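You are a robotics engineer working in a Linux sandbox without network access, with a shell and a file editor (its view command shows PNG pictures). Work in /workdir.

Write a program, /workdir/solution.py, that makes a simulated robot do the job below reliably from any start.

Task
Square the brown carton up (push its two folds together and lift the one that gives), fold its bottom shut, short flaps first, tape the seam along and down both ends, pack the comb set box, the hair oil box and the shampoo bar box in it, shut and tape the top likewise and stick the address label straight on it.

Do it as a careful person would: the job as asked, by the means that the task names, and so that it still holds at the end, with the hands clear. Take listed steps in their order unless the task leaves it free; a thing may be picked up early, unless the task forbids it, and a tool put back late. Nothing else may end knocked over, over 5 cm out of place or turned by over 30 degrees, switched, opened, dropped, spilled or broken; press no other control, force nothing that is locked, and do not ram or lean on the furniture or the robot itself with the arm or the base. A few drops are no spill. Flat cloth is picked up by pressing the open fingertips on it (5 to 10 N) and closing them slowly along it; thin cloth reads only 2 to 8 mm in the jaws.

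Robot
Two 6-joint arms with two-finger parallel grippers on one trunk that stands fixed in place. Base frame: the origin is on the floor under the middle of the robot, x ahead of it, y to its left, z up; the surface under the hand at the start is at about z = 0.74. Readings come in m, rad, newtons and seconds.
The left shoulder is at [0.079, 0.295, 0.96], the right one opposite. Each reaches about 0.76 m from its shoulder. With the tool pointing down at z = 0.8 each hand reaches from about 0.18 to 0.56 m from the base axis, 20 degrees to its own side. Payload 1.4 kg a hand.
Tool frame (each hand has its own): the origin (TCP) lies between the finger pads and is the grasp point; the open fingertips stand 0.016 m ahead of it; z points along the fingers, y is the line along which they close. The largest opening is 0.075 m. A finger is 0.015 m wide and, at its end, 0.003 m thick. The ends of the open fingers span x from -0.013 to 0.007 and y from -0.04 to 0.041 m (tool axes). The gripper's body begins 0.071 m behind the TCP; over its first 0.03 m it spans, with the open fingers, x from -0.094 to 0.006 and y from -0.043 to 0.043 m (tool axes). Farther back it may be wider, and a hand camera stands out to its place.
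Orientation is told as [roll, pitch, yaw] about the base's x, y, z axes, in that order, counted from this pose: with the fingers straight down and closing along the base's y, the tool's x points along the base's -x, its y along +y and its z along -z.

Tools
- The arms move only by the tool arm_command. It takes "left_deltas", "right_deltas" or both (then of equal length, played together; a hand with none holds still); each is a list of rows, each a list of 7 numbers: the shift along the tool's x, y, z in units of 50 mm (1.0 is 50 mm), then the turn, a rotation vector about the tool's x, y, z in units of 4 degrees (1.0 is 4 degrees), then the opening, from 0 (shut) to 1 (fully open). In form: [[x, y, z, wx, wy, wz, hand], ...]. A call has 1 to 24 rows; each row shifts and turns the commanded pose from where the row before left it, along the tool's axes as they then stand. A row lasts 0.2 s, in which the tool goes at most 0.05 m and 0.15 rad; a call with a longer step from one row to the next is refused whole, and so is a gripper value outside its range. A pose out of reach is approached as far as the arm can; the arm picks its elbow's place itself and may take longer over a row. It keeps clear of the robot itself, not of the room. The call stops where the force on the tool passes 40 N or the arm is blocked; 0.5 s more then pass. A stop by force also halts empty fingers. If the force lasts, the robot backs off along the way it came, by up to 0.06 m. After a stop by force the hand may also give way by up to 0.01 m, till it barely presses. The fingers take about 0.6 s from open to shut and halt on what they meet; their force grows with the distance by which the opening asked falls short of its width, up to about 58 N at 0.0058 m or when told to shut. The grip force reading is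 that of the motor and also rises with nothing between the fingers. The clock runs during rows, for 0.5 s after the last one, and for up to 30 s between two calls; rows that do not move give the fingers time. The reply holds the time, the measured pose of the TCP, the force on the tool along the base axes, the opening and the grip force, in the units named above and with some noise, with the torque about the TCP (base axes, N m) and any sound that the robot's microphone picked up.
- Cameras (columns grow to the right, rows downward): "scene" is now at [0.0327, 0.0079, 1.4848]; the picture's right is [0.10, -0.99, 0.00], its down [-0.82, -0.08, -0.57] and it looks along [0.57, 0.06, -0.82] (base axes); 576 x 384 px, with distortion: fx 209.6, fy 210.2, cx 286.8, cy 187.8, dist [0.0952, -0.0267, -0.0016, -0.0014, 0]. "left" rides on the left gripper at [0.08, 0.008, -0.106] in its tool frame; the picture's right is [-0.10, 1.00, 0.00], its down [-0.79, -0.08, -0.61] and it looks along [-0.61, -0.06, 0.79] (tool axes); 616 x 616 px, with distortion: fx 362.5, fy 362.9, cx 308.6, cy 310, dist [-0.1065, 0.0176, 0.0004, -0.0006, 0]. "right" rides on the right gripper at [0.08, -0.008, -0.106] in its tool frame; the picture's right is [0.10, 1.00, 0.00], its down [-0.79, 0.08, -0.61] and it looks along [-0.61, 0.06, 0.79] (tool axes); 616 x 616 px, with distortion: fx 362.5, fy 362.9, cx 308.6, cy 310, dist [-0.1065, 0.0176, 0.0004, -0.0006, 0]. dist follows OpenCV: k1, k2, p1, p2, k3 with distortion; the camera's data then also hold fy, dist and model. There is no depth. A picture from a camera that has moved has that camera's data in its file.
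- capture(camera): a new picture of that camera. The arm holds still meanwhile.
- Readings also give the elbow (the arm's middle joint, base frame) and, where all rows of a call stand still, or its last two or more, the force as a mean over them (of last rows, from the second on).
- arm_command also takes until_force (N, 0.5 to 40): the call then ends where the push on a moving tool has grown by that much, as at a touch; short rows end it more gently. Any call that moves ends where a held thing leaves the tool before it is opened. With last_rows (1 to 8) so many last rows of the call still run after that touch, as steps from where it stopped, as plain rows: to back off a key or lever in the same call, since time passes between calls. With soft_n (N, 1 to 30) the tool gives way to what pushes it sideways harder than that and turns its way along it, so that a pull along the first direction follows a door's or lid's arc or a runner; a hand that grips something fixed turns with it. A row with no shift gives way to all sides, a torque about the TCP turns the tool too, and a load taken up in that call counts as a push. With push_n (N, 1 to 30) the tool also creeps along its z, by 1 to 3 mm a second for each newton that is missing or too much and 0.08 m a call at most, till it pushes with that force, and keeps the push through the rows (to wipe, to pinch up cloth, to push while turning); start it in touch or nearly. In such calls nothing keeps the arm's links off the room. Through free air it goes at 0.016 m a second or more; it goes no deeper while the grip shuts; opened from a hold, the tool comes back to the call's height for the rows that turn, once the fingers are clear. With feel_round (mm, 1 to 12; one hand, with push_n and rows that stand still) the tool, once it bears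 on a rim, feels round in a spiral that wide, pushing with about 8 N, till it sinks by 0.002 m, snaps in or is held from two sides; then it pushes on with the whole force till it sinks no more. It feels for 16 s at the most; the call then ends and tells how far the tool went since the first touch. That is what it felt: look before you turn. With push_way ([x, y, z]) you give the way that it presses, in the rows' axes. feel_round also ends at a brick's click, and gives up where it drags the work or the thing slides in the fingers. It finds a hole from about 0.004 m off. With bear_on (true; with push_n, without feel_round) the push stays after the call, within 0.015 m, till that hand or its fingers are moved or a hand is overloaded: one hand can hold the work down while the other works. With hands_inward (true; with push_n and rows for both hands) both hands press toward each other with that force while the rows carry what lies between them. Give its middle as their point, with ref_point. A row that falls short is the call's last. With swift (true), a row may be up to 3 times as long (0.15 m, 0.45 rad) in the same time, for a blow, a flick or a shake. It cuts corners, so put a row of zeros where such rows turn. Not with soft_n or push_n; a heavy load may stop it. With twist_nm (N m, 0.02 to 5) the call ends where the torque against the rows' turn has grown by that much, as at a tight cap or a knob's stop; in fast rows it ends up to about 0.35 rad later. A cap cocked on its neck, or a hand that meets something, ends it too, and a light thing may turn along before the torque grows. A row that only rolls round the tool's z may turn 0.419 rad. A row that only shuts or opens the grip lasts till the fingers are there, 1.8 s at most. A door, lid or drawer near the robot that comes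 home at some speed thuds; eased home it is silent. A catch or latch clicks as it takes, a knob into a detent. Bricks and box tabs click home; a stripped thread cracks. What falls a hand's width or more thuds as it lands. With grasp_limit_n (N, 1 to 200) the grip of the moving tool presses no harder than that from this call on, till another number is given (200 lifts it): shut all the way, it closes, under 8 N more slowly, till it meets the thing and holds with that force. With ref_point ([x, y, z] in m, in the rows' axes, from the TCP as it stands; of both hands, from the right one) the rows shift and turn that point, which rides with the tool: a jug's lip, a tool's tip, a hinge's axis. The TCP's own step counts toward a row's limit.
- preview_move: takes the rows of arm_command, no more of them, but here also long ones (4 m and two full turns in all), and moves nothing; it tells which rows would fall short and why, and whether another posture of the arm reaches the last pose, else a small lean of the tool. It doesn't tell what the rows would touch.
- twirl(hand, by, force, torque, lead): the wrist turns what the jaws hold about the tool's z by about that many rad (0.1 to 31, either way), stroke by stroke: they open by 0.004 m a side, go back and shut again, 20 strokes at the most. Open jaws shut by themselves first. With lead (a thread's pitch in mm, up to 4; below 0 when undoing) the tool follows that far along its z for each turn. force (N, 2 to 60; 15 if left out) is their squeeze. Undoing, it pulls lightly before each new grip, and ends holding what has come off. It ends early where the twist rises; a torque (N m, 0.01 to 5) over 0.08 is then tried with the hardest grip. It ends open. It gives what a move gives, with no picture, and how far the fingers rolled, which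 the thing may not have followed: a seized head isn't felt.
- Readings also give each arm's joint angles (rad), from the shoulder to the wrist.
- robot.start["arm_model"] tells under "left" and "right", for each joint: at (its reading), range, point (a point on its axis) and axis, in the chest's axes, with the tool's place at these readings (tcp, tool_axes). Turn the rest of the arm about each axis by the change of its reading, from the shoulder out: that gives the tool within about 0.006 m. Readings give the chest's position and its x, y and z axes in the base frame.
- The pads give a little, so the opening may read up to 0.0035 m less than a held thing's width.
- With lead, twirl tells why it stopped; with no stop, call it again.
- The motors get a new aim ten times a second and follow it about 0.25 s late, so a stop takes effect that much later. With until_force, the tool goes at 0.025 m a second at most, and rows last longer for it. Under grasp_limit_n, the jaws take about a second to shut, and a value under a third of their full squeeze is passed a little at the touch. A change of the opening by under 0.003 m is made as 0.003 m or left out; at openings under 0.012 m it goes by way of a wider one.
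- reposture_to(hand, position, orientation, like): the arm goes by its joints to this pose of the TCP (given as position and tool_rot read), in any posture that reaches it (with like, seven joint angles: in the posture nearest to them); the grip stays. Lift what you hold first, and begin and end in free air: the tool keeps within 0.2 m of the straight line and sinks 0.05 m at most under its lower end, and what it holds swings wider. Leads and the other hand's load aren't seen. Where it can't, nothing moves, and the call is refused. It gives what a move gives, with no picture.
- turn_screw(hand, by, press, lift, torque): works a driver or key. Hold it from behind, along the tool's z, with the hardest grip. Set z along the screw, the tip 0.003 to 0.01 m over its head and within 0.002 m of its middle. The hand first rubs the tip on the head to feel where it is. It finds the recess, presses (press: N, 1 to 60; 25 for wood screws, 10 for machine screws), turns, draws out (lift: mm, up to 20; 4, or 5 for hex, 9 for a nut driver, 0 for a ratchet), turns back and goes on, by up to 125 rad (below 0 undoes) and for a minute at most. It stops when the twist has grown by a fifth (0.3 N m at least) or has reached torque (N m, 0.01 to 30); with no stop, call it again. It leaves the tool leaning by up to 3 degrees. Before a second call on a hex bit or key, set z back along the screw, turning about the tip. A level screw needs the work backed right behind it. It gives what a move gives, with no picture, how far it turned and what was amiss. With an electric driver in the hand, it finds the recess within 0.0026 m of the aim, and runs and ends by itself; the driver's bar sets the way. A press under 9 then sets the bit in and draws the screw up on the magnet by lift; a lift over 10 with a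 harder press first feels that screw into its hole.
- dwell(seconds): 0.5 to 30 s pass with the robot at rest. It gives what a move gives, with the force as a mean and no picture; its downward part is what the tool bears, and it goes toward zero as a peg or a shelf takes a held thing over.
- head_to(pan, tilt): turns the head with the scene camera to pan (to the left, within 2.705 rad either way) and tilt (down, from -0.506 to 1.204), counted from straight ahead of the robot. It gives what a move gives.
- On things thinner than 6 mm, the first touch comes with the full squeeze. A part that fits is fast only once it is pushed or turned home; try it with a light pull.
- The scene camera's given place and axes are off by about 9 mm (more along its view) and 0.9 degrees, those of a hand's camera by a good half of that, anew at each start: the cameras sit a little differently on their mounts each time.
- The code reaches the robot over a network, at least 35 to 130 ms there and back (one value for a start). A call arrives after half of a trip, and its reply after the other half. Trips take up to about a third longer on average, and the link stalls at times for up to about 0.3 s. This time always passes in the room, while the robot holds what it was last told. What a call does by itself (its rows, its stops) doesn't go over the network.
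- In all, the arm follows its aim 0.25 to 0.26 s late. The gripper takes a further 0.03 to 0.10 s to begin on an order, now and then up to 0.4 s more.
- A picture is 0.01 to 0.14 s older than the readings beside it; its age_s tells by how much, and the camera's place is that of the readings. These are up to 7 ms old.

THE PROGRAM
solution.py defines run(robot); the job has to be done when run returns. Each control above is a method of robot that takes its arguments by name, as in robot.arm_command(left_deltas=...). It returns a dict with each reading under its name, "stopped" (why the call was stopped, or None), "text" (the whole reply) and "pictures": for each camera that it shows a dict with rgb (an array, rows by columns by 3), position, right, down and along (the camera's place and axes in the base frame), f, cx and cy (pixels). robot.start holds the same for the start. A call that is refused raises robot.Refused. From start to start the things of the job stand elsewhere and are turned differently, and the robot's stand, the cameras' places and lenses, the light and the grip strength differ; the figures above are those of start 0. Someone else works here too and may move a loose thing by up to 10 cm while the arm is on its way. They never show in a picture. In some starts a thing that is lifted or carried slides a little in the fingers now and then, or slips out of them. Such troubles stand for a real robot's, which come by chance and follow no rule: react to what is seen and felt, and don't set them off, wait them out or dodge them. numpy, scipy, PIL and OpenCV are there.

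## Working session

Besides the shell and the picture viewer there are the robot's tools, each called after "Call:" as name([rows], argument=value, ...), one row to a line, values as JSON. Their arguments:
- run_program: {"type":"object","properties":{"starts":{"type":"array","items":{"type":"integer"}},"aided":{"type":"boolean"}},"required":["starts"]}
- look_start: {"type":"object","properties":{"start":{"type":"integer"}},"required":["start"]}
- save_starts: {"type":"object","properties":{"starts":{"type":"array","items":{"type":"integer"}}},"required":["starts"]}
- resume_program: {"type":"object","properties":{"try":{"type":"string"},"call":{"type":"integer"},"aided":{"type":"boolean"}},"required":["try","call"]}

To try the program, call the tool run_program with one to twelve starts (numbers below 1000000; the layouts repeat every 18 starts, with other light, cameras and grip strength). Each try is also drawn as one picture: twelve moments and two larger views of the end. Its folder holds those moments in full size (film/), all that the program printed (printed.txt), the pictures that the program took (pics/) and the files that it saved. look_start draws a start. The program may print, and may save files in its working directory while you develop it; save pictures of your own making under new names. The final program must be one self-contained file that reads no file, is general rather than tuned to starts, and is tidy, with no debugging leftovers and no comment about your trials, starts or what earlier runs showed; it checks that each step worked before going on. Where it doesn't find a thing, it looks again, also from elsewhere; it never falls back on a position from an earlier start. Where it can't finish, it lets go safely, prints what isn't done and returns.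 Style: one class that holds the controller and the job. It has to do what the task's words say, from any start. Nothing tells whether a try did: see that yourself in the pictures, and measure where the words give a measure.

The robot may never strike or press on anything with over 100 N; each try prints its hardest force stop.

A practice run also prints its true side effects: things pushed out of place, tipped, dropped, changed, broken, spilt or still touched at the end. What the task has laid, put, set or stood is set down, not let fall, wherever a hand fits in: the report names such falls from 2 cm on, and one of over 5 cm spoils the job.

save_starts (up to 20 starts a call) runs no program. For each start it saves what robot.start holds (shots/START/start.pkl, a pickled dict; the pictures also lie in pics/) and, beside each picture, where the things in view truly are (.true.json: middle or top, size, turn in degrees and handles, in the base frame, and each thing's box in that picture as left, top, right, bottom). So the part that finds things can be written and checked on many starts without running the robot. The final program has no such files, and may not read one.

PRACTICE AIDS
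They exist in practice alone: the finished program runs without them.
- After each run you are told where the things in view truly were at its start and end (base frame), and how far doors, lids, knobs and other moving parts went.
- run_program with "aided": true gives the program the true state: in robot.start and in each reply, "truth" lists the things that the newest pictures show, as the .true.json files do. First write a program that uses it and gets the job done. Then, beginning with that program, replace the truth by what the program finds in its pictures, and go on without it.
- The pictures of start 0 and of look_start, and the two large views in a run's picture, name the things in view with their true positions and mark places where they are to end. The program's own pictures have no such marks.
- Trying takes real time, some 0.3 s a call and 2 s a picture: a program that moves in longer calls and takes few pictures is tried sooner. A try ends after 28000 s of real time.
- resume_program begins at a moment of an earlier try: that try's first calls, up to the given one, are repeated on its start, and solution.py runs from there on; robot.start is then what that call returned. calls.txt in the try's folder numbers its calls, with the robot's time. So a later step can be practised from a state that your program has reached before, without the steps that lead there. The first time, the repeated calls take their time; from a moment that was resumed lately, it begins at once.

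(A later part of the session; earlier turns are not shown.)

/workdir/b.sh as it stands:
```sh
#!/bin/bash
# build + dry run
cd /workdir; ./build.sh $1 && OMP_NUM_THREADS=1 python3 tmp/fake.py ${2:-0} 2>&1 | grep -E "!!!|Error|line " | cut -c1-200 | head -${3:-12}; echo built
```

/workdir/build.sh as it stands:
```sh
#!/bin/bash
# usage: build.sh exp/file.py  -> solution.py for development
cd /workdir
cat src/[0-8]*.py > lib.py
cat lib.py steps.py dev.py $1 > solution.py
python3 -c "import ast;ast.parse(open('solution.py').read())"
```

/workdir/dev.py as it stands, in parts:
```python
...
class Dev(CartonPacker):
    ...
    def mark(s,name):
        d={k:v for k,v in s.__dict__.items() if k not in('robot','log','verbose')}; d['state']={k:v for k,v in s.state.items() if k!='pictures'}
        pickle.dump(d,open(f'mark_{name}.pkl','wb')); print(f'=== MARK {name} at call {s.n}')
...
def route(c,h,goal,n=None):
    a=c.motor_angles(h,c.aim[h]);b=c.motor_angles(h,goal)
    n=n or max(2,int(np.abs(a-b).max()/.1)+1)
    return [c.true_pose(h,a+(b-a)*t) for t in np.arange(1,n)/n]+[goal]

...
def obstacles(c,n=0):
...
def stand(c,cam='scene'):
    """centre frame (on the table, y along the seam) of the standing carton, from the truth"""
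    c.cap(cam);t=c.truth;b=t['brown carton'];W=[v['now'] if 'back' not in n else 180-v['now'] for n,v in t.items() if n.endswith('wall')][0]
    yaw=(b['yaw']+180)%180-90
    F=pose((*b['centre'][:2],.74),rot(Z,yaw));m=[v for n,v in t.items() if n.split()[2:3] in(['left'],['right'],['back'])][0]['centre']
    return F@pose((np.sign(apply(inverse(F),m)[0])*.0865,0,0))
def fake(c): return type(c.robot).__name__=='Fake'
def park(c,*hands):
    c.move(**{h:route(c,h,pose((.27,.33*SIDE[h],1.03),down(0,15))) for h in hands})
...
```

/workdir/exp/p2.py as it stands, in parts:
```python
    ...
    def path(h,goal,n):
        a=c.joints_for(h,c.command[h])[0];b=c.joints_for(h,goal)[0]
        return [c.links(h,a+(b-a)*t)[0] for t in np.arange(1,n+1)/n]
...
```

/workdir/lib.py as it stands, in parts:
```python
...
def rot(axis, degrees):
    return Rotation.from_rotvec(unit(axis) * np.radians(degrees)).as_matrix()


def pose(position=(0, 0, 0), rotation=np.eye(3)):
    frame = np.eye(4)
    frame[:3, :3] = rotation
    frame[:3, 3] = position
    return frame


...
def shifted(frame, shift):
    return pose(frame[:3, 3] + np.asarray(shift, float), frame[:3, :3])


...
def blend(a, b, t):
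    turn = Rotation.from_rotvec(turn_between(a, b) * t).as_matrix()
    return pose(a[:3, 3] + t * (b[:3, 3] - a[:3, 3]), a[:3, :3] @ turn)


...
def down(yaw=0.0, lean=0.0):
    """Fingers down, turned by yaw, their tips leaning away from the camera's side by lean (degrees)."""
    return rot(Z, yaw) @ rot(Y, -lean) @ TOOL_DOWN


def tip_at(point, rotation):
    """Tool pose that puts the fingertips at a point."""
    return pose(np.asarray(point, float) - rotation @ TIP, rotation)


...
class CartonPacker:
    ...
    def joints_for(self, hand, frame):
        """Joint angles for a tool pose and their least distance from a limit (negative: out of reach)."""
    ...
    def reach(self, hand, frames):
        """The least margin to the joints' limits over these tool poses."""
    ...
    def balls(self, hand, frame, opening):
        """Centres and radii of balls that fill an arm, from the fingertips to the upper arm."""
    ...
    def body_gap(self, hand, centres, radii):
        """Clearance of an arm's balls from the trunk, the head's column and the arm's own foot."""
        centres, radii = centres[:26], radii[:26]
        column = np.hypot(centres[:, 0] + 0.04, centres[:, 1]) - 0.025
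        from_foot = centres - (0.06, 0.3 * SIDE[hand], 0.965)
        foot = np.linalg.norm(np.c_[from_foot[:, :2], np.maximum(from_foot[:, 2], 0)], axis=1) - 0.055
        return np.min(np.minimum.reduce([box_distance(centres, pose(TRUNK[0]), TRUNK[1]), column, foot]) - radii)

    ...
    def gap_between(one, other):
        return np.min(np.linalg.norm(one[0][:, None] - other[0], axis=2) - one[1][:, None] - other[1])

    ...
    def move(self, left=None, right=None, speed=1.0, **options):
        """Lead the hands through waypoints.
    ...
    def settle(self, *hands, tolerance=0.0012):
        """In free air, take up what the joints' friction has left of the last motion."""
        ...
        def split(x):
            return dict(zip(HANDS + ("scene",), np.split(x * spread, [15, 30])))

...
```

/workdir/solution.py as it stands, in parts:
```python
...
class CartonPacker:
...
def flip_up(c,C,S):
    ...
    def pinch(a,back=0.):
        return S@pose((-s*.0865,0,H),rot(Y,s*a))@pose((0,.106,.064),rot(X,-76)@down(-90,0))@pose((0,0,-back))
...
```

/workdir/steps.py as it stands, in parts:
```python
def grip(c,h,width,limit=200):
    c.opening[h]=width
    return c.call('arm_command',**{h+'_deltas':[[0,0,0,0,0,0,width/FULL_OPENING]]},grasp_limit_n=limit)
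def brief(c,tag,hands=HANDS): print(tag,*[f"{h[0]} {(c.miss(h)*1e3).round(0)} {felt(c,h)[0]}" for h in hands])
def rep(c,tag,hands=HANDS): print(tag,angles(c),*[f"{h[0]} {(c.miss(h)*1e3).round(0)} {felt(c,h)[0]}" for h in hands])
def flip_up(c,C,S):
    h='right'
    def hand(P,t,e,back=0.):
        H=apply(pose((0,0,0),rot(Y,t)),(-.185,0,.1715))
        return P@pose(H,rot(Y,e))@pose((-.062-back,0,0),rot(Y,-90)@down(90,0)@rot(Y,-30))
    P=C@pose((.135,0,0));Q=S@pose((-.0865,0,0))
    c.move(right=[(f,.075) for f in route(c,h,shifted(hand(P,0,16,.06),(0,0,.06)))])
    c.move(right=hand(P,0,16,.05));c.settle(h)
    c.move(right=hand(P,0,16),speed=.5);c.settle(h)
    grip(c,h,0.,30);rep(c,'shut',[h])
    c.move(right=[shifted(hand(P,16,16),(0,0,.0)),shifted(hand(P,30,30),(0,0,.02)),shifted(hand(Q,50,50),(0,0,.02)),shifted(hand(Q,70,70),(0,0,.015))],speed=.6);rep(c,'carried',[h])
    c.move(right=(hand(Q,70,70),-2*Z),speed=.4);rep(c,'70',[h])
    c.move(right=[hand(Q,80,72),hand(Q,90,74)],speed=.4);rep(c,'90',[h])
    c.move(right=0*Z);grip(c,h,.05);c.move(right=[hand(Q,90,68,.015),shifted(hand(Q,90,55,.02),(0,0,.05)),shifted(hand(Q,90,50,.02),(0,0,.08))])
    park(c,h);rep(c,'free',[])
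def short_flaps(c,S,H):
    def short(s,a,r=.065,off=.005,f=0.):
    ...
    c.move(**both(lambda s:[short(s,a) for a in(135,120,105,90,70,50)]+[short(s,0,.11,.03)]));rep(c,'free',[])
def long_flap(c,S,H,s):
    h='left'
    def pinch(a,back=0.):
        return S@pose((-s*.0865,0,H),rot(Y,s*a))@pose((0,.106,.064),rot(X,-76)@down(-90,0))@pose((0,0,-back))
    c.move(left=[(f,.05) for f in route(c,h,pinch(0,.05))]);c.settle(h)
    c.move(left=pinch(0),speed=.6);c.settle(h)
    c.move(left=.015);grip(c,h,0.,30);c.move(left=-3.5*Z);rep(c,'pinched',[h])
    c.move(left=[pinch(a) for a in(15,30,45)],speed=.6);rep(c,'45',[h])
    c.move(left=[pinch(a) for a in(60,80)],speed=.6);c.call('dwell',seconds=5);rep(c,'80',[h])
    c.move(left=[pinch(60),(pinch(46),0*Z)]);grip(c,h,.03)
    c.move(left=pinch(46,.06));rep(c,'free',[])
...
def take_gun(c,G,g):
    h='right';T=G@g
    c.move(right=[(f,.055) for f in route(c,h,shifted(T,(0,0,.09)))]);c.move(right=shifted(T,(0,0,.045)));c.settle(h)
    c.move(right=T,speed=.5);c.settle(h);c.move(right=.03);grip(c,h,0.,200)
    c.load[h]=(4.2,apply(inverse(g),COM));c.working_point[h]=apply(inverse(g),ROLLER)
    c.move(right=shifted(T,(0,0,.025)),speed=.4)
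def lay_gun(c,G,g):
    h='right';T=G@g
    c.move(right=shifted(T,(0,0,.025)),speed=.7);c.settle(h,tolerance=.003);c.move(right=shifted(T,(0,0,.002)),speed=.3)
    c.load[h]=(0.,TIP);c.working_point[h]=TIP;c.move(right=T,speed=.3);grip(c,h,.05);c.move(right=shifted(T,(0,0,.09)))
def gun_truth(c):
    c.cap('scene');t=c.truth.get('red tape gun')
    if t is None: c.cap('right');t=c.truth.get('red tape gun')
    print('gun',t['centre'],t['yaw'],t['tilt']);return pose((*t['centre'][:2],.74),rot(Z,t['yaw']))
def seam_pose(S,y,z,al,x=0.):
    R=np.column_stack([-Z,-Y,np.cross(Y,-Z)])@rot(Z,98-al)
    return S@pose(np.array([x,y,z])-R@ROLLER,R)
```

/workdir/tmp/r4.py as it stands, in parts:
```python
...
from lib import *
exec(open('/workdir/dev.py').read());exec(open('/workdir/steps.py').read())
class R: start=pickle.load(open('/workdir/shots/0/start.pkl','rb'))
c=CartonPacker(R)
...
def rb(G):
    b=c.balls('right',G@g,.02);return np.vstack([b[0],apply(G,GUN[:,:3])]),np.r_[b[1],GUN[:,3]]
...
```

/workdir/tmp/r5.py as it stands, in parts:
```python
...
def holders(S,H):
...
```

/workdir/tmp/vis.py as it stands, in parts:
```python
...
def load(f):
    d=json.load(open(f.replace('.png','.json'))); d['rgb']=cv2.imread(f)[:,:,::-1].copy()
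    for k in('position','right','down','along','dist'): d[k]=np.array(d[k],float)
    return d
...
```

View /workdir/tmp/m.png

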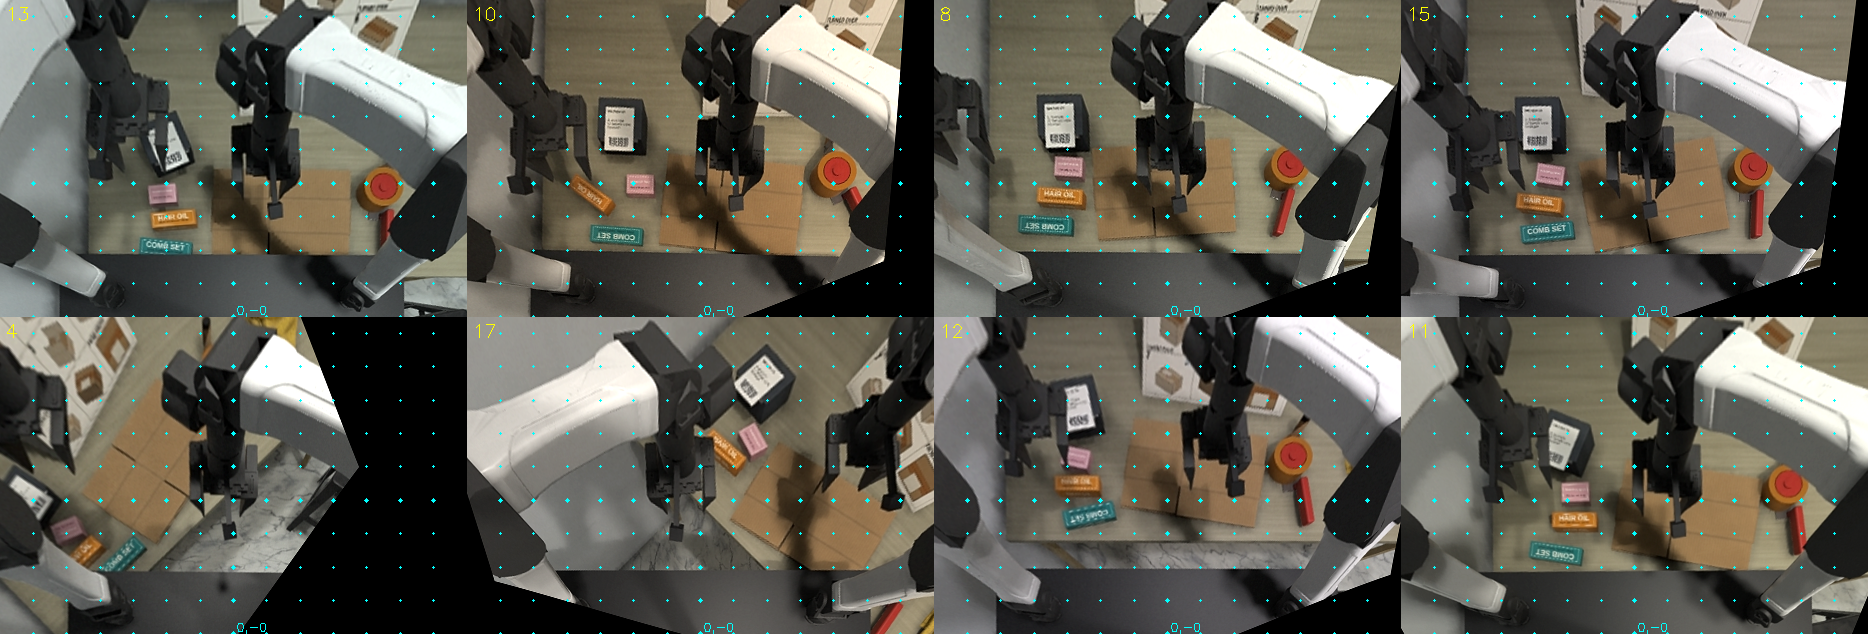

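```bash
cd /workdir && cat > tmp/r6.py <<'EOF'
exec(open('/workdir/tmp/r5.py').read().split("def ev(")[0])
def ev(S,H):
    Hs=holders(S,H);ae=41
    st=[(-.135,H-.05,90),(-.135,H+.01,88),(-.1,H+.012,80),(-.04,H+.012,68),(.03,H+.012,56),(.11,H+.012,ae+3),(.135,H,ae),(.135,H-.05,ae)]
    Gs=[seam_pose(S,*s) for s in st]
    m=c.reach('right',[G@g for G in Gs])
    bg=min(c.body_gap('right',*c.balls('right',G@g,.02)) for G in Gs)
    B=[rb(G) for G in Gs[3:]];B=np.vstack([b[0] for b in B]),np.concatenate([b[1] for b in B])
    gp=[c.gap_between(h[0],B) for h in Hs];i=int(np.argmax(gp))
    sw=max(abs(c.joints_for('right',G@g)[0][4]-np.pi/2) for G in Gs)
    return round(m,2),int(np.degrees(sw)),round(bg,3),round(gp[i],3),Hs[i][2][1:]
for gx,L in((-.06,-5),(-.06,25),(-.06,-30)):
  g=pose((gx,-.018,.022),down(180,L));print(gx,L)
  for yaw in(45,55):
    for x,y in((.46,-.08),(.41,-.08),(.36,-.08),(.36,-.15),(.36,0)):
        print(yaw,x,y,*[ev(pose((x,y,.74),rot(Z,yaw)),H) for H in(.1865,.1035)],sep=' | ')
EOF
OMP_NUM_THREADS=1 python3 tmp/r6.py | sed 's/np.float64//g; s/[()]//g'
```

```text
-0.06 -5
45 | 0.46 | -0.08 | 0.65, 41, 0.078, 0.005, 50, 60, -90 | 0.3, 41, 0.044, 0.022, 50, 60, -90
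45 | 0.41 | -0.08 | 0.66, 48, 0.04, 0.024, 50, 30, -45 | 0.31, 48, 0.01, 0.023, 50, 30, -45
45 | 0.36 | -0.08 | 0.55, 56, 0.002, 0.043, 50, 30, -45 | 0.33, 56, 0.002, 0.037, 50, 30, -45
45 | 0.36 | -0.15 | 0.51, 58, -0.002, 0.044, 50, 30, -45 | 0.19, 58, -0.002, 0.044, 50, 30, -45
45 | 0.36 | 0 | 0.57, 55, 0.015, -0.009, 50, 30, -45 | 0.52, 55, 0.009, -0.01, 50, 30, -45
55 | 0.46 | -0.08 | 0.53, 51, 0.077, 0.044, 50, 30, -45 | 0.15, 51, 0.036, 0.044, 50, 30, -45
55 | 0.41 | -0.08 | 0.52, 51, 0.028, 0.044, 50, 30, -45 | 0.16, 51, 0.009, 0.044, 50, 30, -45
55 | 0.36 | -0.08 | 0.55, 51, -0.02, 0.044, 50, 30, -45 | 0.19, 51, -0.02, 0.044, 50, 30, -45
55 | 0.36 | -0.15 | 0.3, 63, 0.011, 0.044, 50, 30, -45 | 0.06, 63, 0.009, 0.044, 50, 30, -45
55 | 0.36 | 0 | 0.68, 48, -0.017, 0.042, 50, 30, -45 | 0.36, 48, -0.017, 0.044, 50, 30, -45
-0.06 25
45 | 0.46 | -0.08 | -0.11, 43, 0.077, 0.005, 50, 60, -90 | -0.39, 43, -0.006, 0.022, 50, 60, -90
45 | 0.41 | -0.08 | -0.2, 42, 0.077, 0.024, 50, 30, -45 | -0.52, 42, -0.006, 0.023, 50, 30, -45
45 | 0.36 | -0.08 | -0.27, 42, 0.042, 0.043, 50, 30, -45 | -0.67, 42, -0.007, 0.037, 50, 30, -45
45 | 0.36 | -0.15 | -0.47, 53, 0.036, 0.044, 50, 30, -45 | -0.83, 53, -0.009, 0.044, 50, 30, -45
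45 | 0.36 | 0 | -0.13, 29, 0.034, -0.009, 50, 30, -45 | -0.52, 29, -0.007, -0.01, 50, 30, -45
55 | 0.46 | -0.08 | -0.14, 50, 0.077, 0.044, 50, 30, -45 | -0.59, 50, -0.006, 0.044, 50, 30, -45
55 | 0.41 | -0.08 | -0.26, 50, 0.072, 0.044, 50, 30, -45 | -0.65, 50, -0.006, 0.044, 50, 30, -45
55 | 0.36 | -0.08 | -0.35, 50, 0.032, 0.044, 50, 30, -45 | -0.68, 50, -0.006, 0.044, 50, 30, -45
55 | 0.36 | -0.15 | -0.58, 59, -0.001, 0.044, 50, 30, -45 | -1.14, 59, -0.026, 0.044, 50, 30, -45
55 | 0.36 | 0 | -0.16, 39, 0.035, 0.042, 50, 30, -45 | -0.49, 39, -0.006, 0.044, 50, 30, -45
-0.06 -30
45 | 0.46 | -0.08 | 0.48, 60, 0.08, -0.003, 50, 60, -45 | 0.48, 60, 0.043, 0.014, 50, 60, -90
45 | 0.41 | -0.08 | 0.39, 65, 0.044, 0.022, 50, 30, -45 | 0.39, 65, 0.042, 0.017, 50, 60, -90
45 | 0.36 | -0.08 | 0.31, 70, 0.016, 0.042, 50, 30, -45 | 0.31, 70, 0.016, 0.037, 50, 30, -45
45 | 0.36 | -0.15 | 0.29, 71, -0.016, 0.044, 50, 30, -45 | 0.29, 71, -0.016, 0.044, 50, 30, -45
45 | 0.36 | 0 | 0.32, 69, 0.071, -0.01, 50, 30, -45 | 0.32, 69, 0.042, -0.01, 50, 30, -45
55 | 0.46 | -0.08 | 0.58, 54, 0.048, 0.044, 50, 30, -45 | 0.58, 54, 0.042, 0.044, 50, 30, -45
55 | 0.41 | -0.08 | 0.46, 61, 0.007, 0.044, 50, 30, -45 | 0.46, 61, 0.007, 0.044, 50, 30, -45
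55 | 0.36 | -0.08 | 0.35, 67, -0.038, 0.044, 50, 30, -45 | 0.35, 67, -0.038, 0.044, 50, 30, -45
55 | 0.36 | -0.15 | 0.32, 69, -0.042, 0.044, 50, 30, -45 | 0.32, 69, -0.042, 0.044, 50, 30, -45
55 | 0.36 | 0 | 0.38, 66, 0.007, 0.042, 50, 30, -45 | 0.38, 66, 0.007, 0.044, 50, 30, -45
```

```bash
cd /workdir
cat exp/f3.py; cat runs/045_start0/solution.py | sed -n '/^RESUME/,$p'
```

```text
RESUME='043_start0 short'
def experiment(c):
    c.verbose=False;obstacles(c)
    S=pose((.442,-.085,.74),rot(Z,12));H=.1865
    park(c,'right')
    for s in(-1,1): long_flap(c,S,H,s)
    park(c,'left');c.mark('long')
    for k in('roll','head','handle'): del c.obstacles[k]
    G=pose((.495,-.41,.74),rot(Z,-3));g=pose((-.06,-.018,.022),down(0,5));G2=pose((.47,-.42,.74),rot(Z,66))
    take_gun(c,G,g);lay_gun(c,G2,g)
    if not fake(c): G2=gun_truth(c)
    g=pose((-.06,-.018,.022),down(180,-5))
    take_gun(c,G2,g);c.move(right=shifted(c.aim['right'],(0,0,.1)))
    if not fake(c): gun_truth(c)
    print(c.tool('right')@inverse(g))
    c.g=g;c.mark('gun')
    c.move(right=route(c,'right',seam_pose(S,-.18,H-.03,88)@g));c.cap('scene');c.cap('right');c.mark('ready')
RESUME='043_start0 short'
def experiment(c):
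    c.verbose=False;obstacles(c)
    S=pose((.442,-.085,.74),rot(Z,12));H=.1865
    park(c,'right')
    for s in(-1,1): long_flap(c,S,H,s)
    park(c,'left');c.mark('long')
    for k in('roll','head','handle'): del c.obstacles[k]
    G=pose((.495,-.41,.74),rot(Z,-3));g=pose((-.06,-.018,.022),down(0,5));G2=pose((.47,-.42,.74),rot(Z,66))
    take_gun(c,G,g);lay_gun(c,G2,g)
    if not fake(c): G2=gun_truth(c)
    g=pose((-.06,-.018,.022),down(180,-5))
    take_gun(c,G2,g);c.move(right=shifted(c.aim['right'],(0,0,.1)))
    if not fake(c): gun_truth(c)
    print(c.tool('right')@inverse(g))
    c.g=g;c.mark('gun')
    c.move(right=route(c,'right',seam_pose(S,-.18,H-.03,88)@g));c.cap('scene');c.cap('right');c.mark('ready')
```

```bash
cd /workdir && python3 - <<'EOF'
s=open('steps.py').read()
s=s.replace("def long_flap(c,S,H,s):","def long_flap(c,S,H,s,S2=None):")
s=s.replace("""grip(c,h,0.,30);c.move(left=-3.5*Z);rep(c,'pinched',[h])
""","""grip(c,h,0.,30)
    if S2 is not None:
        S1=S;path=[]
        for t in(.25,.5,.75,1): S=blend(S1,S2,t);path.append(pinch(0))
        c.move(left=path,speed=.5);rep(c,'turned',[h])
    c.move(left=-3.5*Z);rep(c,'pinched',[h])
""")
s+='''
def solid(c,S,H): c.obstacles['carton']=(S@pose((0,0,H/2)),(.175,.246,H))
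def tape(c,S,H,g,F=6.5):
    A=S[:3,:3];D=.05
    def hold(z,y=.05): return S@tip_at((0,y,H+z),rot(X,-45)@down(-90,0))
    def side(z): return S@tip_at((.06,0,H+z),rot((-.5,.866,0),50)@down(-45,0))
    def gun(y,z,al,fy=0,fz=0): return seam_pose(S,y,z,al)@g,A@(0,fy,fz)
    c.move(left=[(f,.075) for f in route(c,'left',hold(.08))]);c.move(left=hold(.06));c.settle('left')
    c.move(left=[(hold(.04),-3*Z),(hold(.02),-8*Z),(hold(.006),-16*Z,.06)],speed=.5);rep(c,'held',['left'])
    c.move(right=route(c,'right',gun(-.17,H+.03,90)[0]));c.move(right=gun(-.15,H-D,90));c.settle('right');c.mark('held')
    c.move(right=gun(-.135,H-D,90),speed=.2)
    c.move(right=gun(-.135,H-D,90,F),left=A@(0,-.7*F,-16),speed=.3);rep(c,'wall')
    c.move(right=gun(-.135,H-.004,90,F),speed=.2);rep(c,'edge')
    c.move(right=[gun(-.135,H-.002,90,1),gun(-.133,H+.014,88),gun(-.116,H+.018,86)],left=-16*Z,speed=.4);brief(c,'over')
    c.move(right=gun(-.116,H+.013,86,0,-F),speed=.3);brief(c,'down')
    c.move(right=gun(-.035,H+.013,72,1,-F),speed=.3);rep(c,'mid')
    c.move(left=[(hold(.006),0*Z),hold(.04),(side(.04),0.)]);c.move(left=side(.01));c.move(left=side(0),speed=.3);c.move(left=-16*Z);rep(c,'side');c.mark('side')
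    c.move(right=[gun(.03,H+.013,58,1,-F),gun(.112,H+.013,44,1,-F)],speed=.3);rep(c,'end')
    c.move(right=[gun(.116,H+.013,43),gun(.135,H+.012,42),gun(.138,H-.006,41),gun(.135,H-.006,41)],speed=.4);brief(c,'corner')
    c.move(right=gun(.135,H-.006,41,-F),left=A@(0,.7*F,-16),speed=.3);rep(c,'wall')
    c.move(right=gun(.135,H-D,41,-F),speed=.2);rep(c,'foot');c.mark('foot')
    return gun,side
'''
open('steps.py','w').write(s)
EOF
cat > exp/t5.py <<'EOF'
RESUME='043_start0 short'
def experiment(c):
    c.verbose=False;obstacles(c)
    S=pose((.442,-.085,.74),rot(Z,12));H=.1865;S2=pose((.43,-.075,.74),rot(Z,47))
    park(c,'right')
    long_flap(c,S,H,-1,S2)
    if not fake(c): S2=stand(c)
    long_flap(c,S2,H,1)
    park(c,'left');c.mark('long')
    for k in('roll','head','handle'): del c.obstacles[k]
    solid(c,S2,H+.06)
    G=pose((.495,-.41,.74),rot(Z,-3));g=pose((-.06,-.018,.022),down(0,5));G2=pose((.47,-.42,.74),rot(Z,66))
    take_gun(c,G,g);lay_gun(c,G2,g)
    if not fake(c): G2=gun_truth(c)
    g=pose((-.06,-.018,.022),down(180,-15))
    take_gun(c,G2,g);c.move(right=shifted(c.aim['right'],(0,0,.15)))
    if not fake(c): S2=stand(c)
    c.g=g;c.S=S2;c.mark('gun');del c.obstacles['carton']
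    tape(c,S2,H,g)
EOF
./b.sh exp/t5.py
```

```text
!!! UNREACHABLE left row 15 of 16 -0.282 [ 0.4717 -0.0191  0.9772] [0.39 1.2  0.24 1.51 0.71 0.51]
!!! TIGHT exp line [19] {'arms': (-0.016, 0, 3)}
built
```

```bash
cd /workdir && sed -i 's/rot((-.5,.866,0),50)@down(-45,0))/rot((-.64,.77,0),47)@down(-60,0))/; s/(side(.04),0.)\]/(side(.025),0.)]/' steps.py && sed -i 's/S2=pose((.43,-.075,.74)/S2=pose((.415,-.075,.74)/' exp/t5.py && ./b.sh exp/t5.py;  python3 tmp/fake.py 0 | grep -B3 -A1 '!!!' | cut -c1-150
```

```text
!!! TIGHT exp line [19] {'arms': (-0.016, 0, 3)}
built
over l [-62.  68. -94.] [-0.2  0.1  0.9] r [35.  2. 47.] [-0.1  0.5 -3.5]
down l [-62.  68. -94.] [-0.2  0.1  0.9] r [-18.  -8. -16.] [-0.1  0.6 -4. ]
mid W=91.8 bb=-2 fb=-1 ft=-1 lb=98 lt=1 rb=100 C=[0.357, -0.103, 0.876] -78.0/90 l [-62.  68. -94.] [-0.2  0.1  0.9] r [-30.  -2. -26.] [ 2.   1.  -7.
!!! TIGHT exp line [19] {'arms': (-0.016, 0, 3)}
side W=91.8 bb=-2 fb=-1 ft=-1 lb=98 lt=1 rb=100 C=[0.357, -0.103, 0.876] -78.0/90 l [-16.  37. -91.] [0.3 0.7 0.9] r [-30.  -2. -26.] [ 2.   1.  -7.1]
```

```bash
cd /workdir && sed -i 's/gun(-.035,H+.013,72,1,-F)/gun(-.04,H+.013,84,1,-F)/; s/tip_at((.06,0,H+z)/tip_at((.062,0.01,H+z)/' steps.py && ./b.sh exp/t5.py
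```

```text
built
```

Call:
resume_program(try="043_start0", call=97, aided=true)

```text
start 0: the program crashed; ended at 192 s after 38 calls; force stops 0; side effects: post carton front bottom is still touched; picture: runs/053_start0/film.png
truly, at the start (base frame, m): brown carton middle [0.486, -0.035, 0.742], turned -89.0 degrees; comb set box middle [0.358, 0.193, 0.753], turned -91.0 degrees; brown carton inside top [0.441, -0.036, 0.828], turned -89.0 degrees; hair oil box middle [0.429, 0.188, 0.76], turned -95.0 degrees; shampoo bar box middle [0.516, 0.18, 0.756], turned -90.0 degrees; address label middle [0.606, 0.202, 0.815], turned -81.0 degrees; brown carton left bottom flap middle [0.395, -0.002, 0.749], turned to 0.0 degrees (shut 90.0, open 0.0); brown carton front bottom flap middle [0.392, -0.037, 0.742], turned to 0.0 degrees (shut 90.0, open 0.0); brown carton back bottom flap middle [0.396, -0.207, 0.752], turned to 0.0 degrees (shut 90.0, open 0.0); brown carton left wall middle [0.485, 0.0, 0.749], turned to 2.0 degrees (shut 90.0, open 0.0); brown carton back wall middle [0.489, -0.205, 0.752], turned to 178.0 degrees (shut 90.0, open 0.0); label feeder middle [0.632, 0.206, 0.777], turned -81.0 degrees; brown carton left top flap middle [0.575, 0.002, 0.749], turned to 0.0 degrees (shut 90.0, open 0.0); brown carton front top flap middle [0.58, -0.033, 0.742], turned to 0.0 degrees (shut 90.0, open 0.0); brown carton back top flap middle [0.583, -0.203, 0.752], turned to 0.0 degrees (shut 90.0, open 0.0)
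truly, at the end (base frame, m): brown carton middle [0.351, -0.135, 0.876], turned -44.0 degrees; brown carton inside top [0.411, -0.072, 0.921], turned -44.0 degrees; shampoo bar box middle [0.516, 0.18, 0.756], turned -90.0 degrees; address label middle [0.606, 0.202, 0.815], turned -81.0 degrees; brown carton left bottom flap middle [0.354, -0.016, 0.917], turned to 97.9 degrees (shut 90.0, open 0.0); brown carton left wall middle [0.323, 0.013, 0.876], turned to 90.5 degrees (shut 90.0, open 0.0); brown carton front bottom flap middle [0.371, -0.114, 0.959], turned to 42.4 degrees (shut 90.0, open 0.0); brown carton back bottom flap middle [0.449, -0.03, 0.957], turned to 45.5 degrees (shut 90.0, open 0.0); brown carton left top flap middle [0.324, 0.013, 0.787], turned to 1.1 degrees (shut 90.0, open 0.0); brown carton back wall middle [0.47, -0.008, 0.876], turned to 89.5 degrees (shut 90.0, open 0.0); brown carton right bottom flap middle [0.468, -0.127, 0.916], turned to 99.6 degrees (shut 90.0, open 0.0); brown carton front top flap middle [0.352, -0.134, 0.783], turned to 0.6 degrees (shut 90.0, open 0.0); brown carton right wall middle [0.499, -0.156, 0.877], turned to 90.5 degrees (shut 90.0, open 0.0); brown carton back top flap middle [0.47, -0.009, 0.783], turned to 1.3 degrees (shut 90.0, open 0.0); brown carton right top flap middle [0.499, -0.156, 0.787], turned to 0.0 degrees (shut 90.0, open 0.0); red tape gun middle [0.495, -0.41, 0.769], turned -3.0 degrees
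truly, parts that move: brown carton left bottom flap turns from 90 (shut) to 0 (open) degrees: 0 at the start, 0 to 98 on the way, 97.9 at the end; brown carton front bottom flap turns from 90 (shut) to 0 (open) degrees: 0 at the start, -1.4 to 42.4 on the way, 42.4 at the end; brown carton back bottom flap turns from 90 (shut) to 0 (open) degrees: 0 at the start, -1.5 to 80 on the way, 45.5 at the end; brown carton left wall turns from 90 (shut) to 0 (open) degrees: 2 at the start, 2 to 91.8 on the way, 90.5 at the end; brown carton back wall turns from 90 (shut) to 0 (open) degrees: 178 at the start, 88.2 to 178 on the way, 89.5 at the end; brown carton left top flap turns from 90 (shut) to 0 (open) degrees: 0 at the start, 0 to 1.1 on the way, 1.1 at the end; brown carton front top flap turns from 90 (shut) to 0 (open) degrees: 0 at the start, -0.6 to 1.5 on the way, 0.6 at the end; brown carton back top flap turns from 90 (shut) to 0 (open) degrees: 0 at the start, 0 to 1.3 on the way, 1.3 at the end
turned W=87.7 bb=1 fb=-1 ft=1 lb=98 lt=1 rb=100 C=[0.35, -0.13, 0.878] -43.0/90 l [2. 1. 3.] [-0.7  0.4  0.1]
pinched W=87.7 bb=2 fb=-1 ft=1 lb=98 lt=1 rb=100 C=[0.35, -0.131, 0.878] -43.0/90 l [1. 0. 1.] [-2.6  2.  -2.2]
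45 W=88.0 bb=45 fb=-1 ft=1 lb=98 lt=1 rb=100 C=[0.351, -0.131, 0.877] -42.0/90 l [1. 2. 1.] [-2.2  1.  -2.9]
80 W=88.2 bb=80 fb=-1 ft=1 lb=98 lt=1 rb=100 C=[0.351, -0.132, 0.877] -42.0/90 l [1. 2. 3.] [-1.2  0.2 -3.4]
free W=88.9 bb=46 fb=-1 ft=2 lb=98 lt=1 rb=100 C=[0.35, -0.134, 0.876] -43.0/90
pinched W=88.9 bb=46 fb=-1 ft=1 lb=98 lt=1 rb=100 C=[0.349, -0.134, 0.876] -43.0/90 l [-1.  1. -1.] [-1.2  1.3 -2.9]
45 W=90.5 bb=46 bt=1 fb=42 ft=1 lb=98 lt=1 rb=100 C=[0.351, -0.135, 0.876] -44.0/90 l [-0. -1.  2.] [-2.6  4.1 -1.8]
!!! UNREACHABLE left row 9 of 10 -0.019 [ 0.3155 -0.0156  0.9376] [ 0.65  0.41  2.76 -1.55  1.23  1.39]
Traceback (most recent call last):
  File "solution.py", line 588, in run
    try: experiment(c)
         ~~~~~~~~~~^^^
  File "solution.py", line 661, in experiment
    long_flap(c,S2,H,1)
    ~~~~~~~~~^^^^^^^^^^
  File "solution.py", line 474, in long_flap
    c.move(left=[pinch(a) for a in(60,80)],speed=.6);c.call('dwell',seconds=5);rep(c,'80',[h])
    ~~~~~~^^^^^^^^^^^^^^^^^^^^^^^^^^^^^^^^^^^^^^^^^^
  File "solution.py", line 253, in move
    return self.play(rows, **options)
           ~~~~~~~~~^^^^^^^^^^^^^^^^^
  File "solution.py", line 549, in play
    if getattr(s,'strict',True): raise Failed('unreachable')
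                                 ^^^^^^^^^^^^^^^^^^^^^^^^^^^
<run_path>.Failed: unreachable
```

```bash
cd /workdir && python3 - <<'EOF'
s=open('exp/t5.py').read()
s=s.replace("""    long_flap(c,S,H,-1,S2)
    if not fake(c): S2=stand(c)
    long_flap(c,S2,H,1)
""","""    long_flap(c,S,H,1);c.move(left=shifted(c.aim['left'],(0,.02,.03)))
    if not fake(c): S=stand(c)
    long_flap(c,S,H,-1,S2)
""")
open('exp/t5.py','w').write(s)
EOF
./b.sh exp/t5.py
```

```text
built
```

Call:
resume_program(try="043_start0", call=97, aided=true)

```text
start 0: the program ran to its end; ended at 295 s after 108 calls; force stops 0; side effects: post gun is still touched; post carton back bottom is still touched; picture: runs/054_start0/film.png
truly, at the start (base frame, m): brown carton middle [0.486, -0.035, 0.742], turned -89.0 degrees; comb set box middle [0.358, 0.193, 0.753], turned -91.0 degrees; brown carton inside top [0.441, -0.036, 0.828], turned -89.0 degrees; hair oil box middle [0.429, 0.188, 0.76], turned -95.0 degrees; shampoo bar box middle [0.516, 0.18, 0.756], turned -90.0 degrees; address label middle [0.606, 0.202, 0.815], turned -81.0 degrees; brown carton left bottom flap middle [0.395, -0.002, 0.749], turned to 0.0 degrees (shut 90.0, open 0.0); brown carton front bottom flap middle [0.392, -0.037, 0.742], turned to 0.0 degrees (shut 90.0, open 0.0); brown carton back bottom flap middle [0.396, -0.207, 0.752], turned to 0.0 degrees (shut 90.0, open 0.0); brown carton left wall middle [0.485, 0.0, 0.749], turned to 2.0 degrees (shut 90.0, open 0.0); brown carton back wall middle [0.489, -0.205, 0.752], turned to 178.0 degrees (shut 90.0, open 0.0); label feeder middle [0.632, 0.206, 0.777], turned -81.0 degrees; brown carton left top flap middle [0.575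, 0.002, 0.749], turned to 0.0 degrees (shut 90.0, open 0.0); brown carton front top flap middle [0.58, -0.033, 0.742], turned to 0.0 degrees (shut 90.0, open 0.0); brown carton back top flap middle [0.583, -0.203, 0.752], turned to 0.0 degrees (shut 90.0, open 0.0)
truly, at the end (base frame, m): brown carton middle [0.335, -0.004, 0.876], turned -44.0 degrees; comb set box middle [0.388, 0.254, 0.753], turned -85.0 degrees; brown carton inside top [0.396, 0.059, 0.919], turned -44.0 degrees; hair oil box middle [0.44, 0.2, 0.76], turned -90.0 degrees; shampoo bar box middle [0.516, 0.18, 0.756], turned -90.0 degrees; address label middle [0.606, 0.202, 0.815], turned -81.0 degrees; brown carton right bottom flap middle [0.457, 0.002, 0.908], turned to 107.6 degrees (shut 90.0, open 0.0); brown carton front bottom flap middle [0.36, 0.022, 0.953], turned to 52.1 degrees (shut 90.0, open 0.0); brown carton back bottom flap middle [0.431, 0.086, 0.924], turned to 90.7 degrees (shut 90.0, open 0.0); red tape gun middle [0.259, 0.042, 1.008], turned -55.0 degrees; brown carton right wall middle [0.485, -0.029, 0.874], turned to 87.7 degrees (shut 90.0, open 0.0); brown carton left bottom flap middle [0.341, 0.111, 0.915], turned to 97.7 degrees (shut 90.0, open 0.0); brown carton back wall middle [0.46, 0.116, 0.872], turned to 92.3 degrees (shut 90.0, open 0.0); brown carton front top flap middle [0.334, -0.005, 0.783], turned to 0.5 degrees (shut 90.0, open 0.0); brown carton right top flap middle [0.484, -0.03, 0.785], turned to -0.2 degrees (shut 90.0, open 0.0); brown carton left wall middle [0.31, 0.141, 0.874], turned to 87.7 degrees (shut 90.0, open 0.0)
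truly, parts that move: brown carton left bottom flap turns from 90 (shut) to 0 (open) degrees: 0 at the start, 0 to 98 on the way, 97.7 at the end; brown carton front bottom flap turns from 90 (shut) to 0 (open) degrees: 0 at the start, -1.4 to 90.6 on the way, 52.1 at the end; brown carton back bottom flap turns from 90 (shut) to 0 (open) degrees: 0 at the start, -1.5 to 90.7 on the way, 90.7 at the end; brown carton left wall turns from 90 (shut) to 0 (open) degrees: 2 at the start, 2 to 92.2 on the way, 87.7 at the end; brown carton back wall turns from 90 (shut) to 0 (open) degrees: 178 at the start, 87.8 to 178 on the way, 92.3 at the end; brown carton left top flap turns from 90 (shut) to 0 (open) degrees: 0 at the start, 0 to 1.1 on the way, 1.1 at the end; brown carton front top flap turns from 90 (shut) to 0 (open) degrees: 0 at the start, -0.6 to 2.4 on the way, 0.5 at the end; brown carton back top flap turns from 90 (shut) to 0 (open) degrees: 0 at the start, 0 to 17.5 on the way, 17.5 at the end
 0.876] -78.0/90 l [ 2. -1.  3.] [-0.4  1.4 -2.8]
80 W=92.2 bb=-1 bt=2 fb=78 lb=98 lt=1 rb=100 C=[0.36, -0.104, 0.876] -79.0/90 l [ 1. -1.  4.] [ 0.1  0.9 -2. ]
free W=90.8 bb=-1 bt=1 fb=44 lb=98 lt=1 rb=100 C=[0.361, -0.103, 0.876] -78.0/90
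turned W=87.7 bb=1 bt=1 fb=44 ft=1 lb=98 lt=1 rb=100 C=[0.349, -0.131, 0.878] -43.0/90 l [1. 1. 0.] [-1.9  1.5  0.9]
pinched W=87.7 bb=1 bt=1 fb=44 ft=1 lb=98 lt=1 rb=100 C=[0.349, -0.131, 0.878] -43.0/90 l [ 0.  1. -1.] [-1.6  1.1 -2.8]
45 W=87.7 bb=45 fb=44 ft=2 lb=98 lt=1 rb=100 C=[0.351, -0.131, 0.877] -42.0/90 l [1. 2. 0.] [-0.7  0.1 -3.5]
80 W=87.8 bb=80 fb=44 ft=2 lb=98 lt=1 rb=100 C=[0.35, -0.133, 0.877] -41.0/90 l [0. 2. 3.] [-0.2 -0.2 -3.4]
free W=88.5 bb=45 fb=44 ft=2 lb=98 lt=1 rb=100 C=[0.349, -0.134, 0.876] -42.0/90
=== MARK long at call 141
gun [0.469, -0.419, 0.769] 66.0 0
=== MARK gun at call 174
held W=88.4 bb=90 bt=1 fb=90 ft=2 lb=98 lt=1 rb=100 C=[0.349, -0.134, 0.876] -42.0/90 l [-2.  0. -2.] [  1.2  -0.9 -18. ]
=== MARK held at call 183
   #185 heard: rip
wall W=88.7 bb=91 bt=1 fb=91 lb=98 lt=1 rb=100 C=[0.339, -0.121, 0.876] -40.0/90 l [ 5. -8. -1.] [  0.9  -0.2 -14.1] r [-18.  16.  -2.] [-3.4  3.4 -0.9]
   #187 heard: rip
edge W=88.7 bb=91 bt=1 fb=91 lb=98 lt=1 rb=100 C=[0.339, -0.121, 0.876] -40.0/90 l [ 5. -8. -1.] [  0.9  -0.2 -14.1] r [-20.  14.  -5.] [-4.5  2.7  1.3]
#189 STOPPED stopped in row 7 (left hand): the arm was blocked (hand on something outside); the commanded pose is []
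over l [0. 0. 0.] [0. 0. 0.] r [0. 0. 0.] [-0.4 -0.  -4. ]
down l [-1.  0.  0.] [ 0.4 -0.4 -0.3] r [-18.  -6. -23.] [-1.  -0.2 -2.9]
mid W=88.3 bb=77 bt=1 fb=70 lb=98 rb=100 C=[0.303, -0.084, 0.876] -43.0/90 l [-3.  2. -1.] [ 1.6 -1.5 -1. ] r [  0. -37. -31.] [-6.1  1.6  1.7]
   #193 heard: snap
side W=87.7 bb=91 fb=48 ft=1 lb=98 rb=108 C=[0.335, -0.005, 0.876] -44.0/91 l [-30.  13. -23.] [  2.5  -0.4 -11.9] r [-24. -13. -36.] [-3.4 -0.5  0.4]
=== MARK side at call 197
end W=87.7 bb=91 fb=48 lb=98 rb=108 C=[0.335, -0.004, 0.876] -44.0/91 l [-30.  14. -23.] [  2.5  -0.5 -11.9] r [ 13. -17. -13.] [ -2.8  -1.3 -10.5]
corner l [-30.  14. -23.] [  2.6  -0.6 -11.9] r [21. -3. 21.] [  2.7  -3.6 -12.3]
wall W=87.7 bb=91 fb=52 lb=98 rb=108 C=[0.335, -0.004, 0.876] -44.0/91 l [-32.  14. -24.] [ -1.    2.8 -11.2] r [ 36. -61.  37.] [  4.3  -6.  -11.3]
foot W=87.7 bb=91 fb=52 lb=98 rb=108 C=[0.335, -0.004, 0.876] -44.0/91 l [-32.  14. -25.] [ -1.    2.9 -11.1] r [ 41. -65.  35.] [  0.4  -5.2 -10.1]
=== MARK foot at call 205
```

```bash
cd /workdir && cat > tmp/lg2.py <<'EOF'
import sys,pickle,glob,os,numpy as np
np.set_printoptions(precision=4,suppress=True,linewidth=200)
d=os.environ.get('RUN') or sorted(glob.glob('/workdir/runs/*'))[-1]
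for n,name,k,r,aim in pickle.load(open(d+'/log.pkl','rb')):
    if int(sys.argv[1])<=n<=int(sys.argv[2]) and name=='arm_command':
        print(n,r['time_s'],{a[0]:len(b) for a,b in k.items() if 'deltas' in a},*[f"{h[0]} {r[h+'_position']} F{r[h+'_contact_force']}" for h in('left','right')],r['stopped'] or '')
EOF
python3 tmp/lg2.py 177 190; RUN=runs/052_start0 python3 tmp/lg2.py 186 204 | cut -c1-150
```

```text
177 254.3 {'l': 10} l [0.3543, -0.0308, 0.9441] F[0.2, 0.0, 16.9] r [0.4574, -0.4733, 0.9423] F[-0.5, -0.2, -6.8] 
179 259.7 {'r': 24} l [0.3542, -0.0312, 0.9441] F[-0.2, 0.7, 17.4] r [0.54, -0.2814, 1.0762] F[-1.9, 0.3, -2.7] 
180 262.7 {'r': 12} l [0.3542, -0.0313, 0.944] F[0.2, 0.5, 16.9] r [0.5399, -0.1812, 1.1623] F[3.5, -0.1, -2.8] 
181 263.9 {'r': 3} l [0.3542, -0.0313, 0.9441] F[0.3, -0.5, 17.4] r [0.5258, -0.1675, 1.0797] F[5.6, -1.0, -1.1] 
182 264.6 {'r': 1} l [0.3542, -0.0313, 0.9441] F[0.5, -0.2, 16.2] r [0.5264, -0.1685, 1.0821] F[2.3, 0.5, -3.8] 
183 265.4 {'r': 1} l [0.3543, -0.0314, 0.9441] F[-0.5, -0.3, 18.0] r [0.5257, -0.1686, 1.0847] F[2.5, 0.1, -5.1] 
184 266.5 {'r': 3} l [0.3543, -0.0314, 0.9441] F[-0.4, 0.4, 18.0] r [0.5163, -0.1588, 1.084] F[3.8, 0.3, -2.0] 
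185 267.9 {'l': 4, 'r': 4} l [0.3617, -0.0389, 0.9452] F[-1.2, 0.9, 13.2] r [0.5078, -0.1498, 1.081] F[8.6, -2.1, -2.2] 
187 269.9 {'r': 7} l [0.3617, -0.0389, 0.9452] F[-0.8, 1.6, 13.4] r [0.5058, -0.1505, 1.1236] F[7.9, -3.3, -3.3] 
189 272.4 {'l': 7, 'r': 7} l [0.3707, -0.0498, 0.9666] F[-0.4, 0.4, 2.0] r [0.4847, -0.1386, 1.1326] F[1.1, -0.9, -1.7] stopped in row 7 (left hand): the arm was blocked (hand on something outside); the commanded pose is now the measured one
190 274.3 {'r': 6} l [0.3702, -0.0494, 0.9667] F[-0.8, -0.1, 2.0] r [0.4846, -0.1384, 1.1229] F[-2.1, -1.5, -5.2] 
186 262.3 {'r': 1} l [0.4125, 0.0312, 0.9435] F[-0.9, -0.8, 15.5] r [0.4778, -0.2452, 1.0866] F[-1.7, -0.2, -6.0] 
187 263.0 {'r': 1} l [0.4125, 0.0311, 0.9435] F[-0.1, -0.2, 15.1] r [0.4777, -0.2446, 1.0855] F[-1.7, 0.8, -4.3] 
188 264.2 {'r': 3} l [0.4125, 0.0311, 0.9435] F[-0.5, -0.1, 15.6] r [0.4761, -0.2313, 1.0855] F[1.5, -0.8, -4.2] 
189 264.9 {'r': 1} l [0.4125, 0.0311, 0.9435] F[-0.9, -0.1, 15.1] r [0.4749, -0.2304, 1.0846] F[4.7, 0.1, -2.8] 
191 265.8 {'r': 1} l [0.4125, 0.0311, 0.9435] F[-0.3, -0.2, 15.3] r [0.474, -0.2302, 1.0847] F[4.3, -0.6, -0.9] 
193 266.6 {'r': 1} l [0.4125, 0.0311, 0.9435] F[0.0, -0.9, 16.1] r [0.474, -0.2299, 1.0846] F[0.3, -3.4, -4.4] 
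195 267.5 {'r': 1} l [0.4125, 0.0311, 0.9435] F[-0.3, 0.2, 15.2] r [0.4738, -0.2296, 1.0845] F[0.8, -2.2, -3.3] 
197 268.3 {'r': 1} l [0.4125, 0.0311, 0.9435] F[-0.9, 0.2, 15.3] r [0.4736, -0.2292, 1.0845] F[2.6, -4.8, -3.1] 
199 269.5 {'r': 3} l [0.4123, 0.0298, 0.9444] F[-1.4, 0.1, 16.3] r [0.474, -0.2265, 1.0938] F[0.9, -4.7, -7.8] 
200 270.4 {'r': 2} l [0.4123, 0.0298, 0.9444] F[-0.2, 0.1, 15.8] r [0.4735, -0.2259, 1.1026] F[1.3, -6.4, -7.3] 
201 271.4 {'r': 2} l [0.4123, 0.0297, 0.9445] F[-0.2, 0.3, 17.2] r [0.4748, -0.2252, 1.1119] F[1.1, -5.2, -7.4] 
202 272.4 {'r': 2} l [0.4123, 0.0297, 0.9446] F[-0.5, 0.0, 16.3] r [0.4734, -0.225, 1.1201] F[1.4, -5.3, -6.5] 
204 274.2 {'r': 6} l [0.4103, 0.0305, 0.9429] F[-0.2, -0.9, 15.7] r [0.477, -0.244, 1.1307] F[-2.2, -0.3, -6.6] 
```

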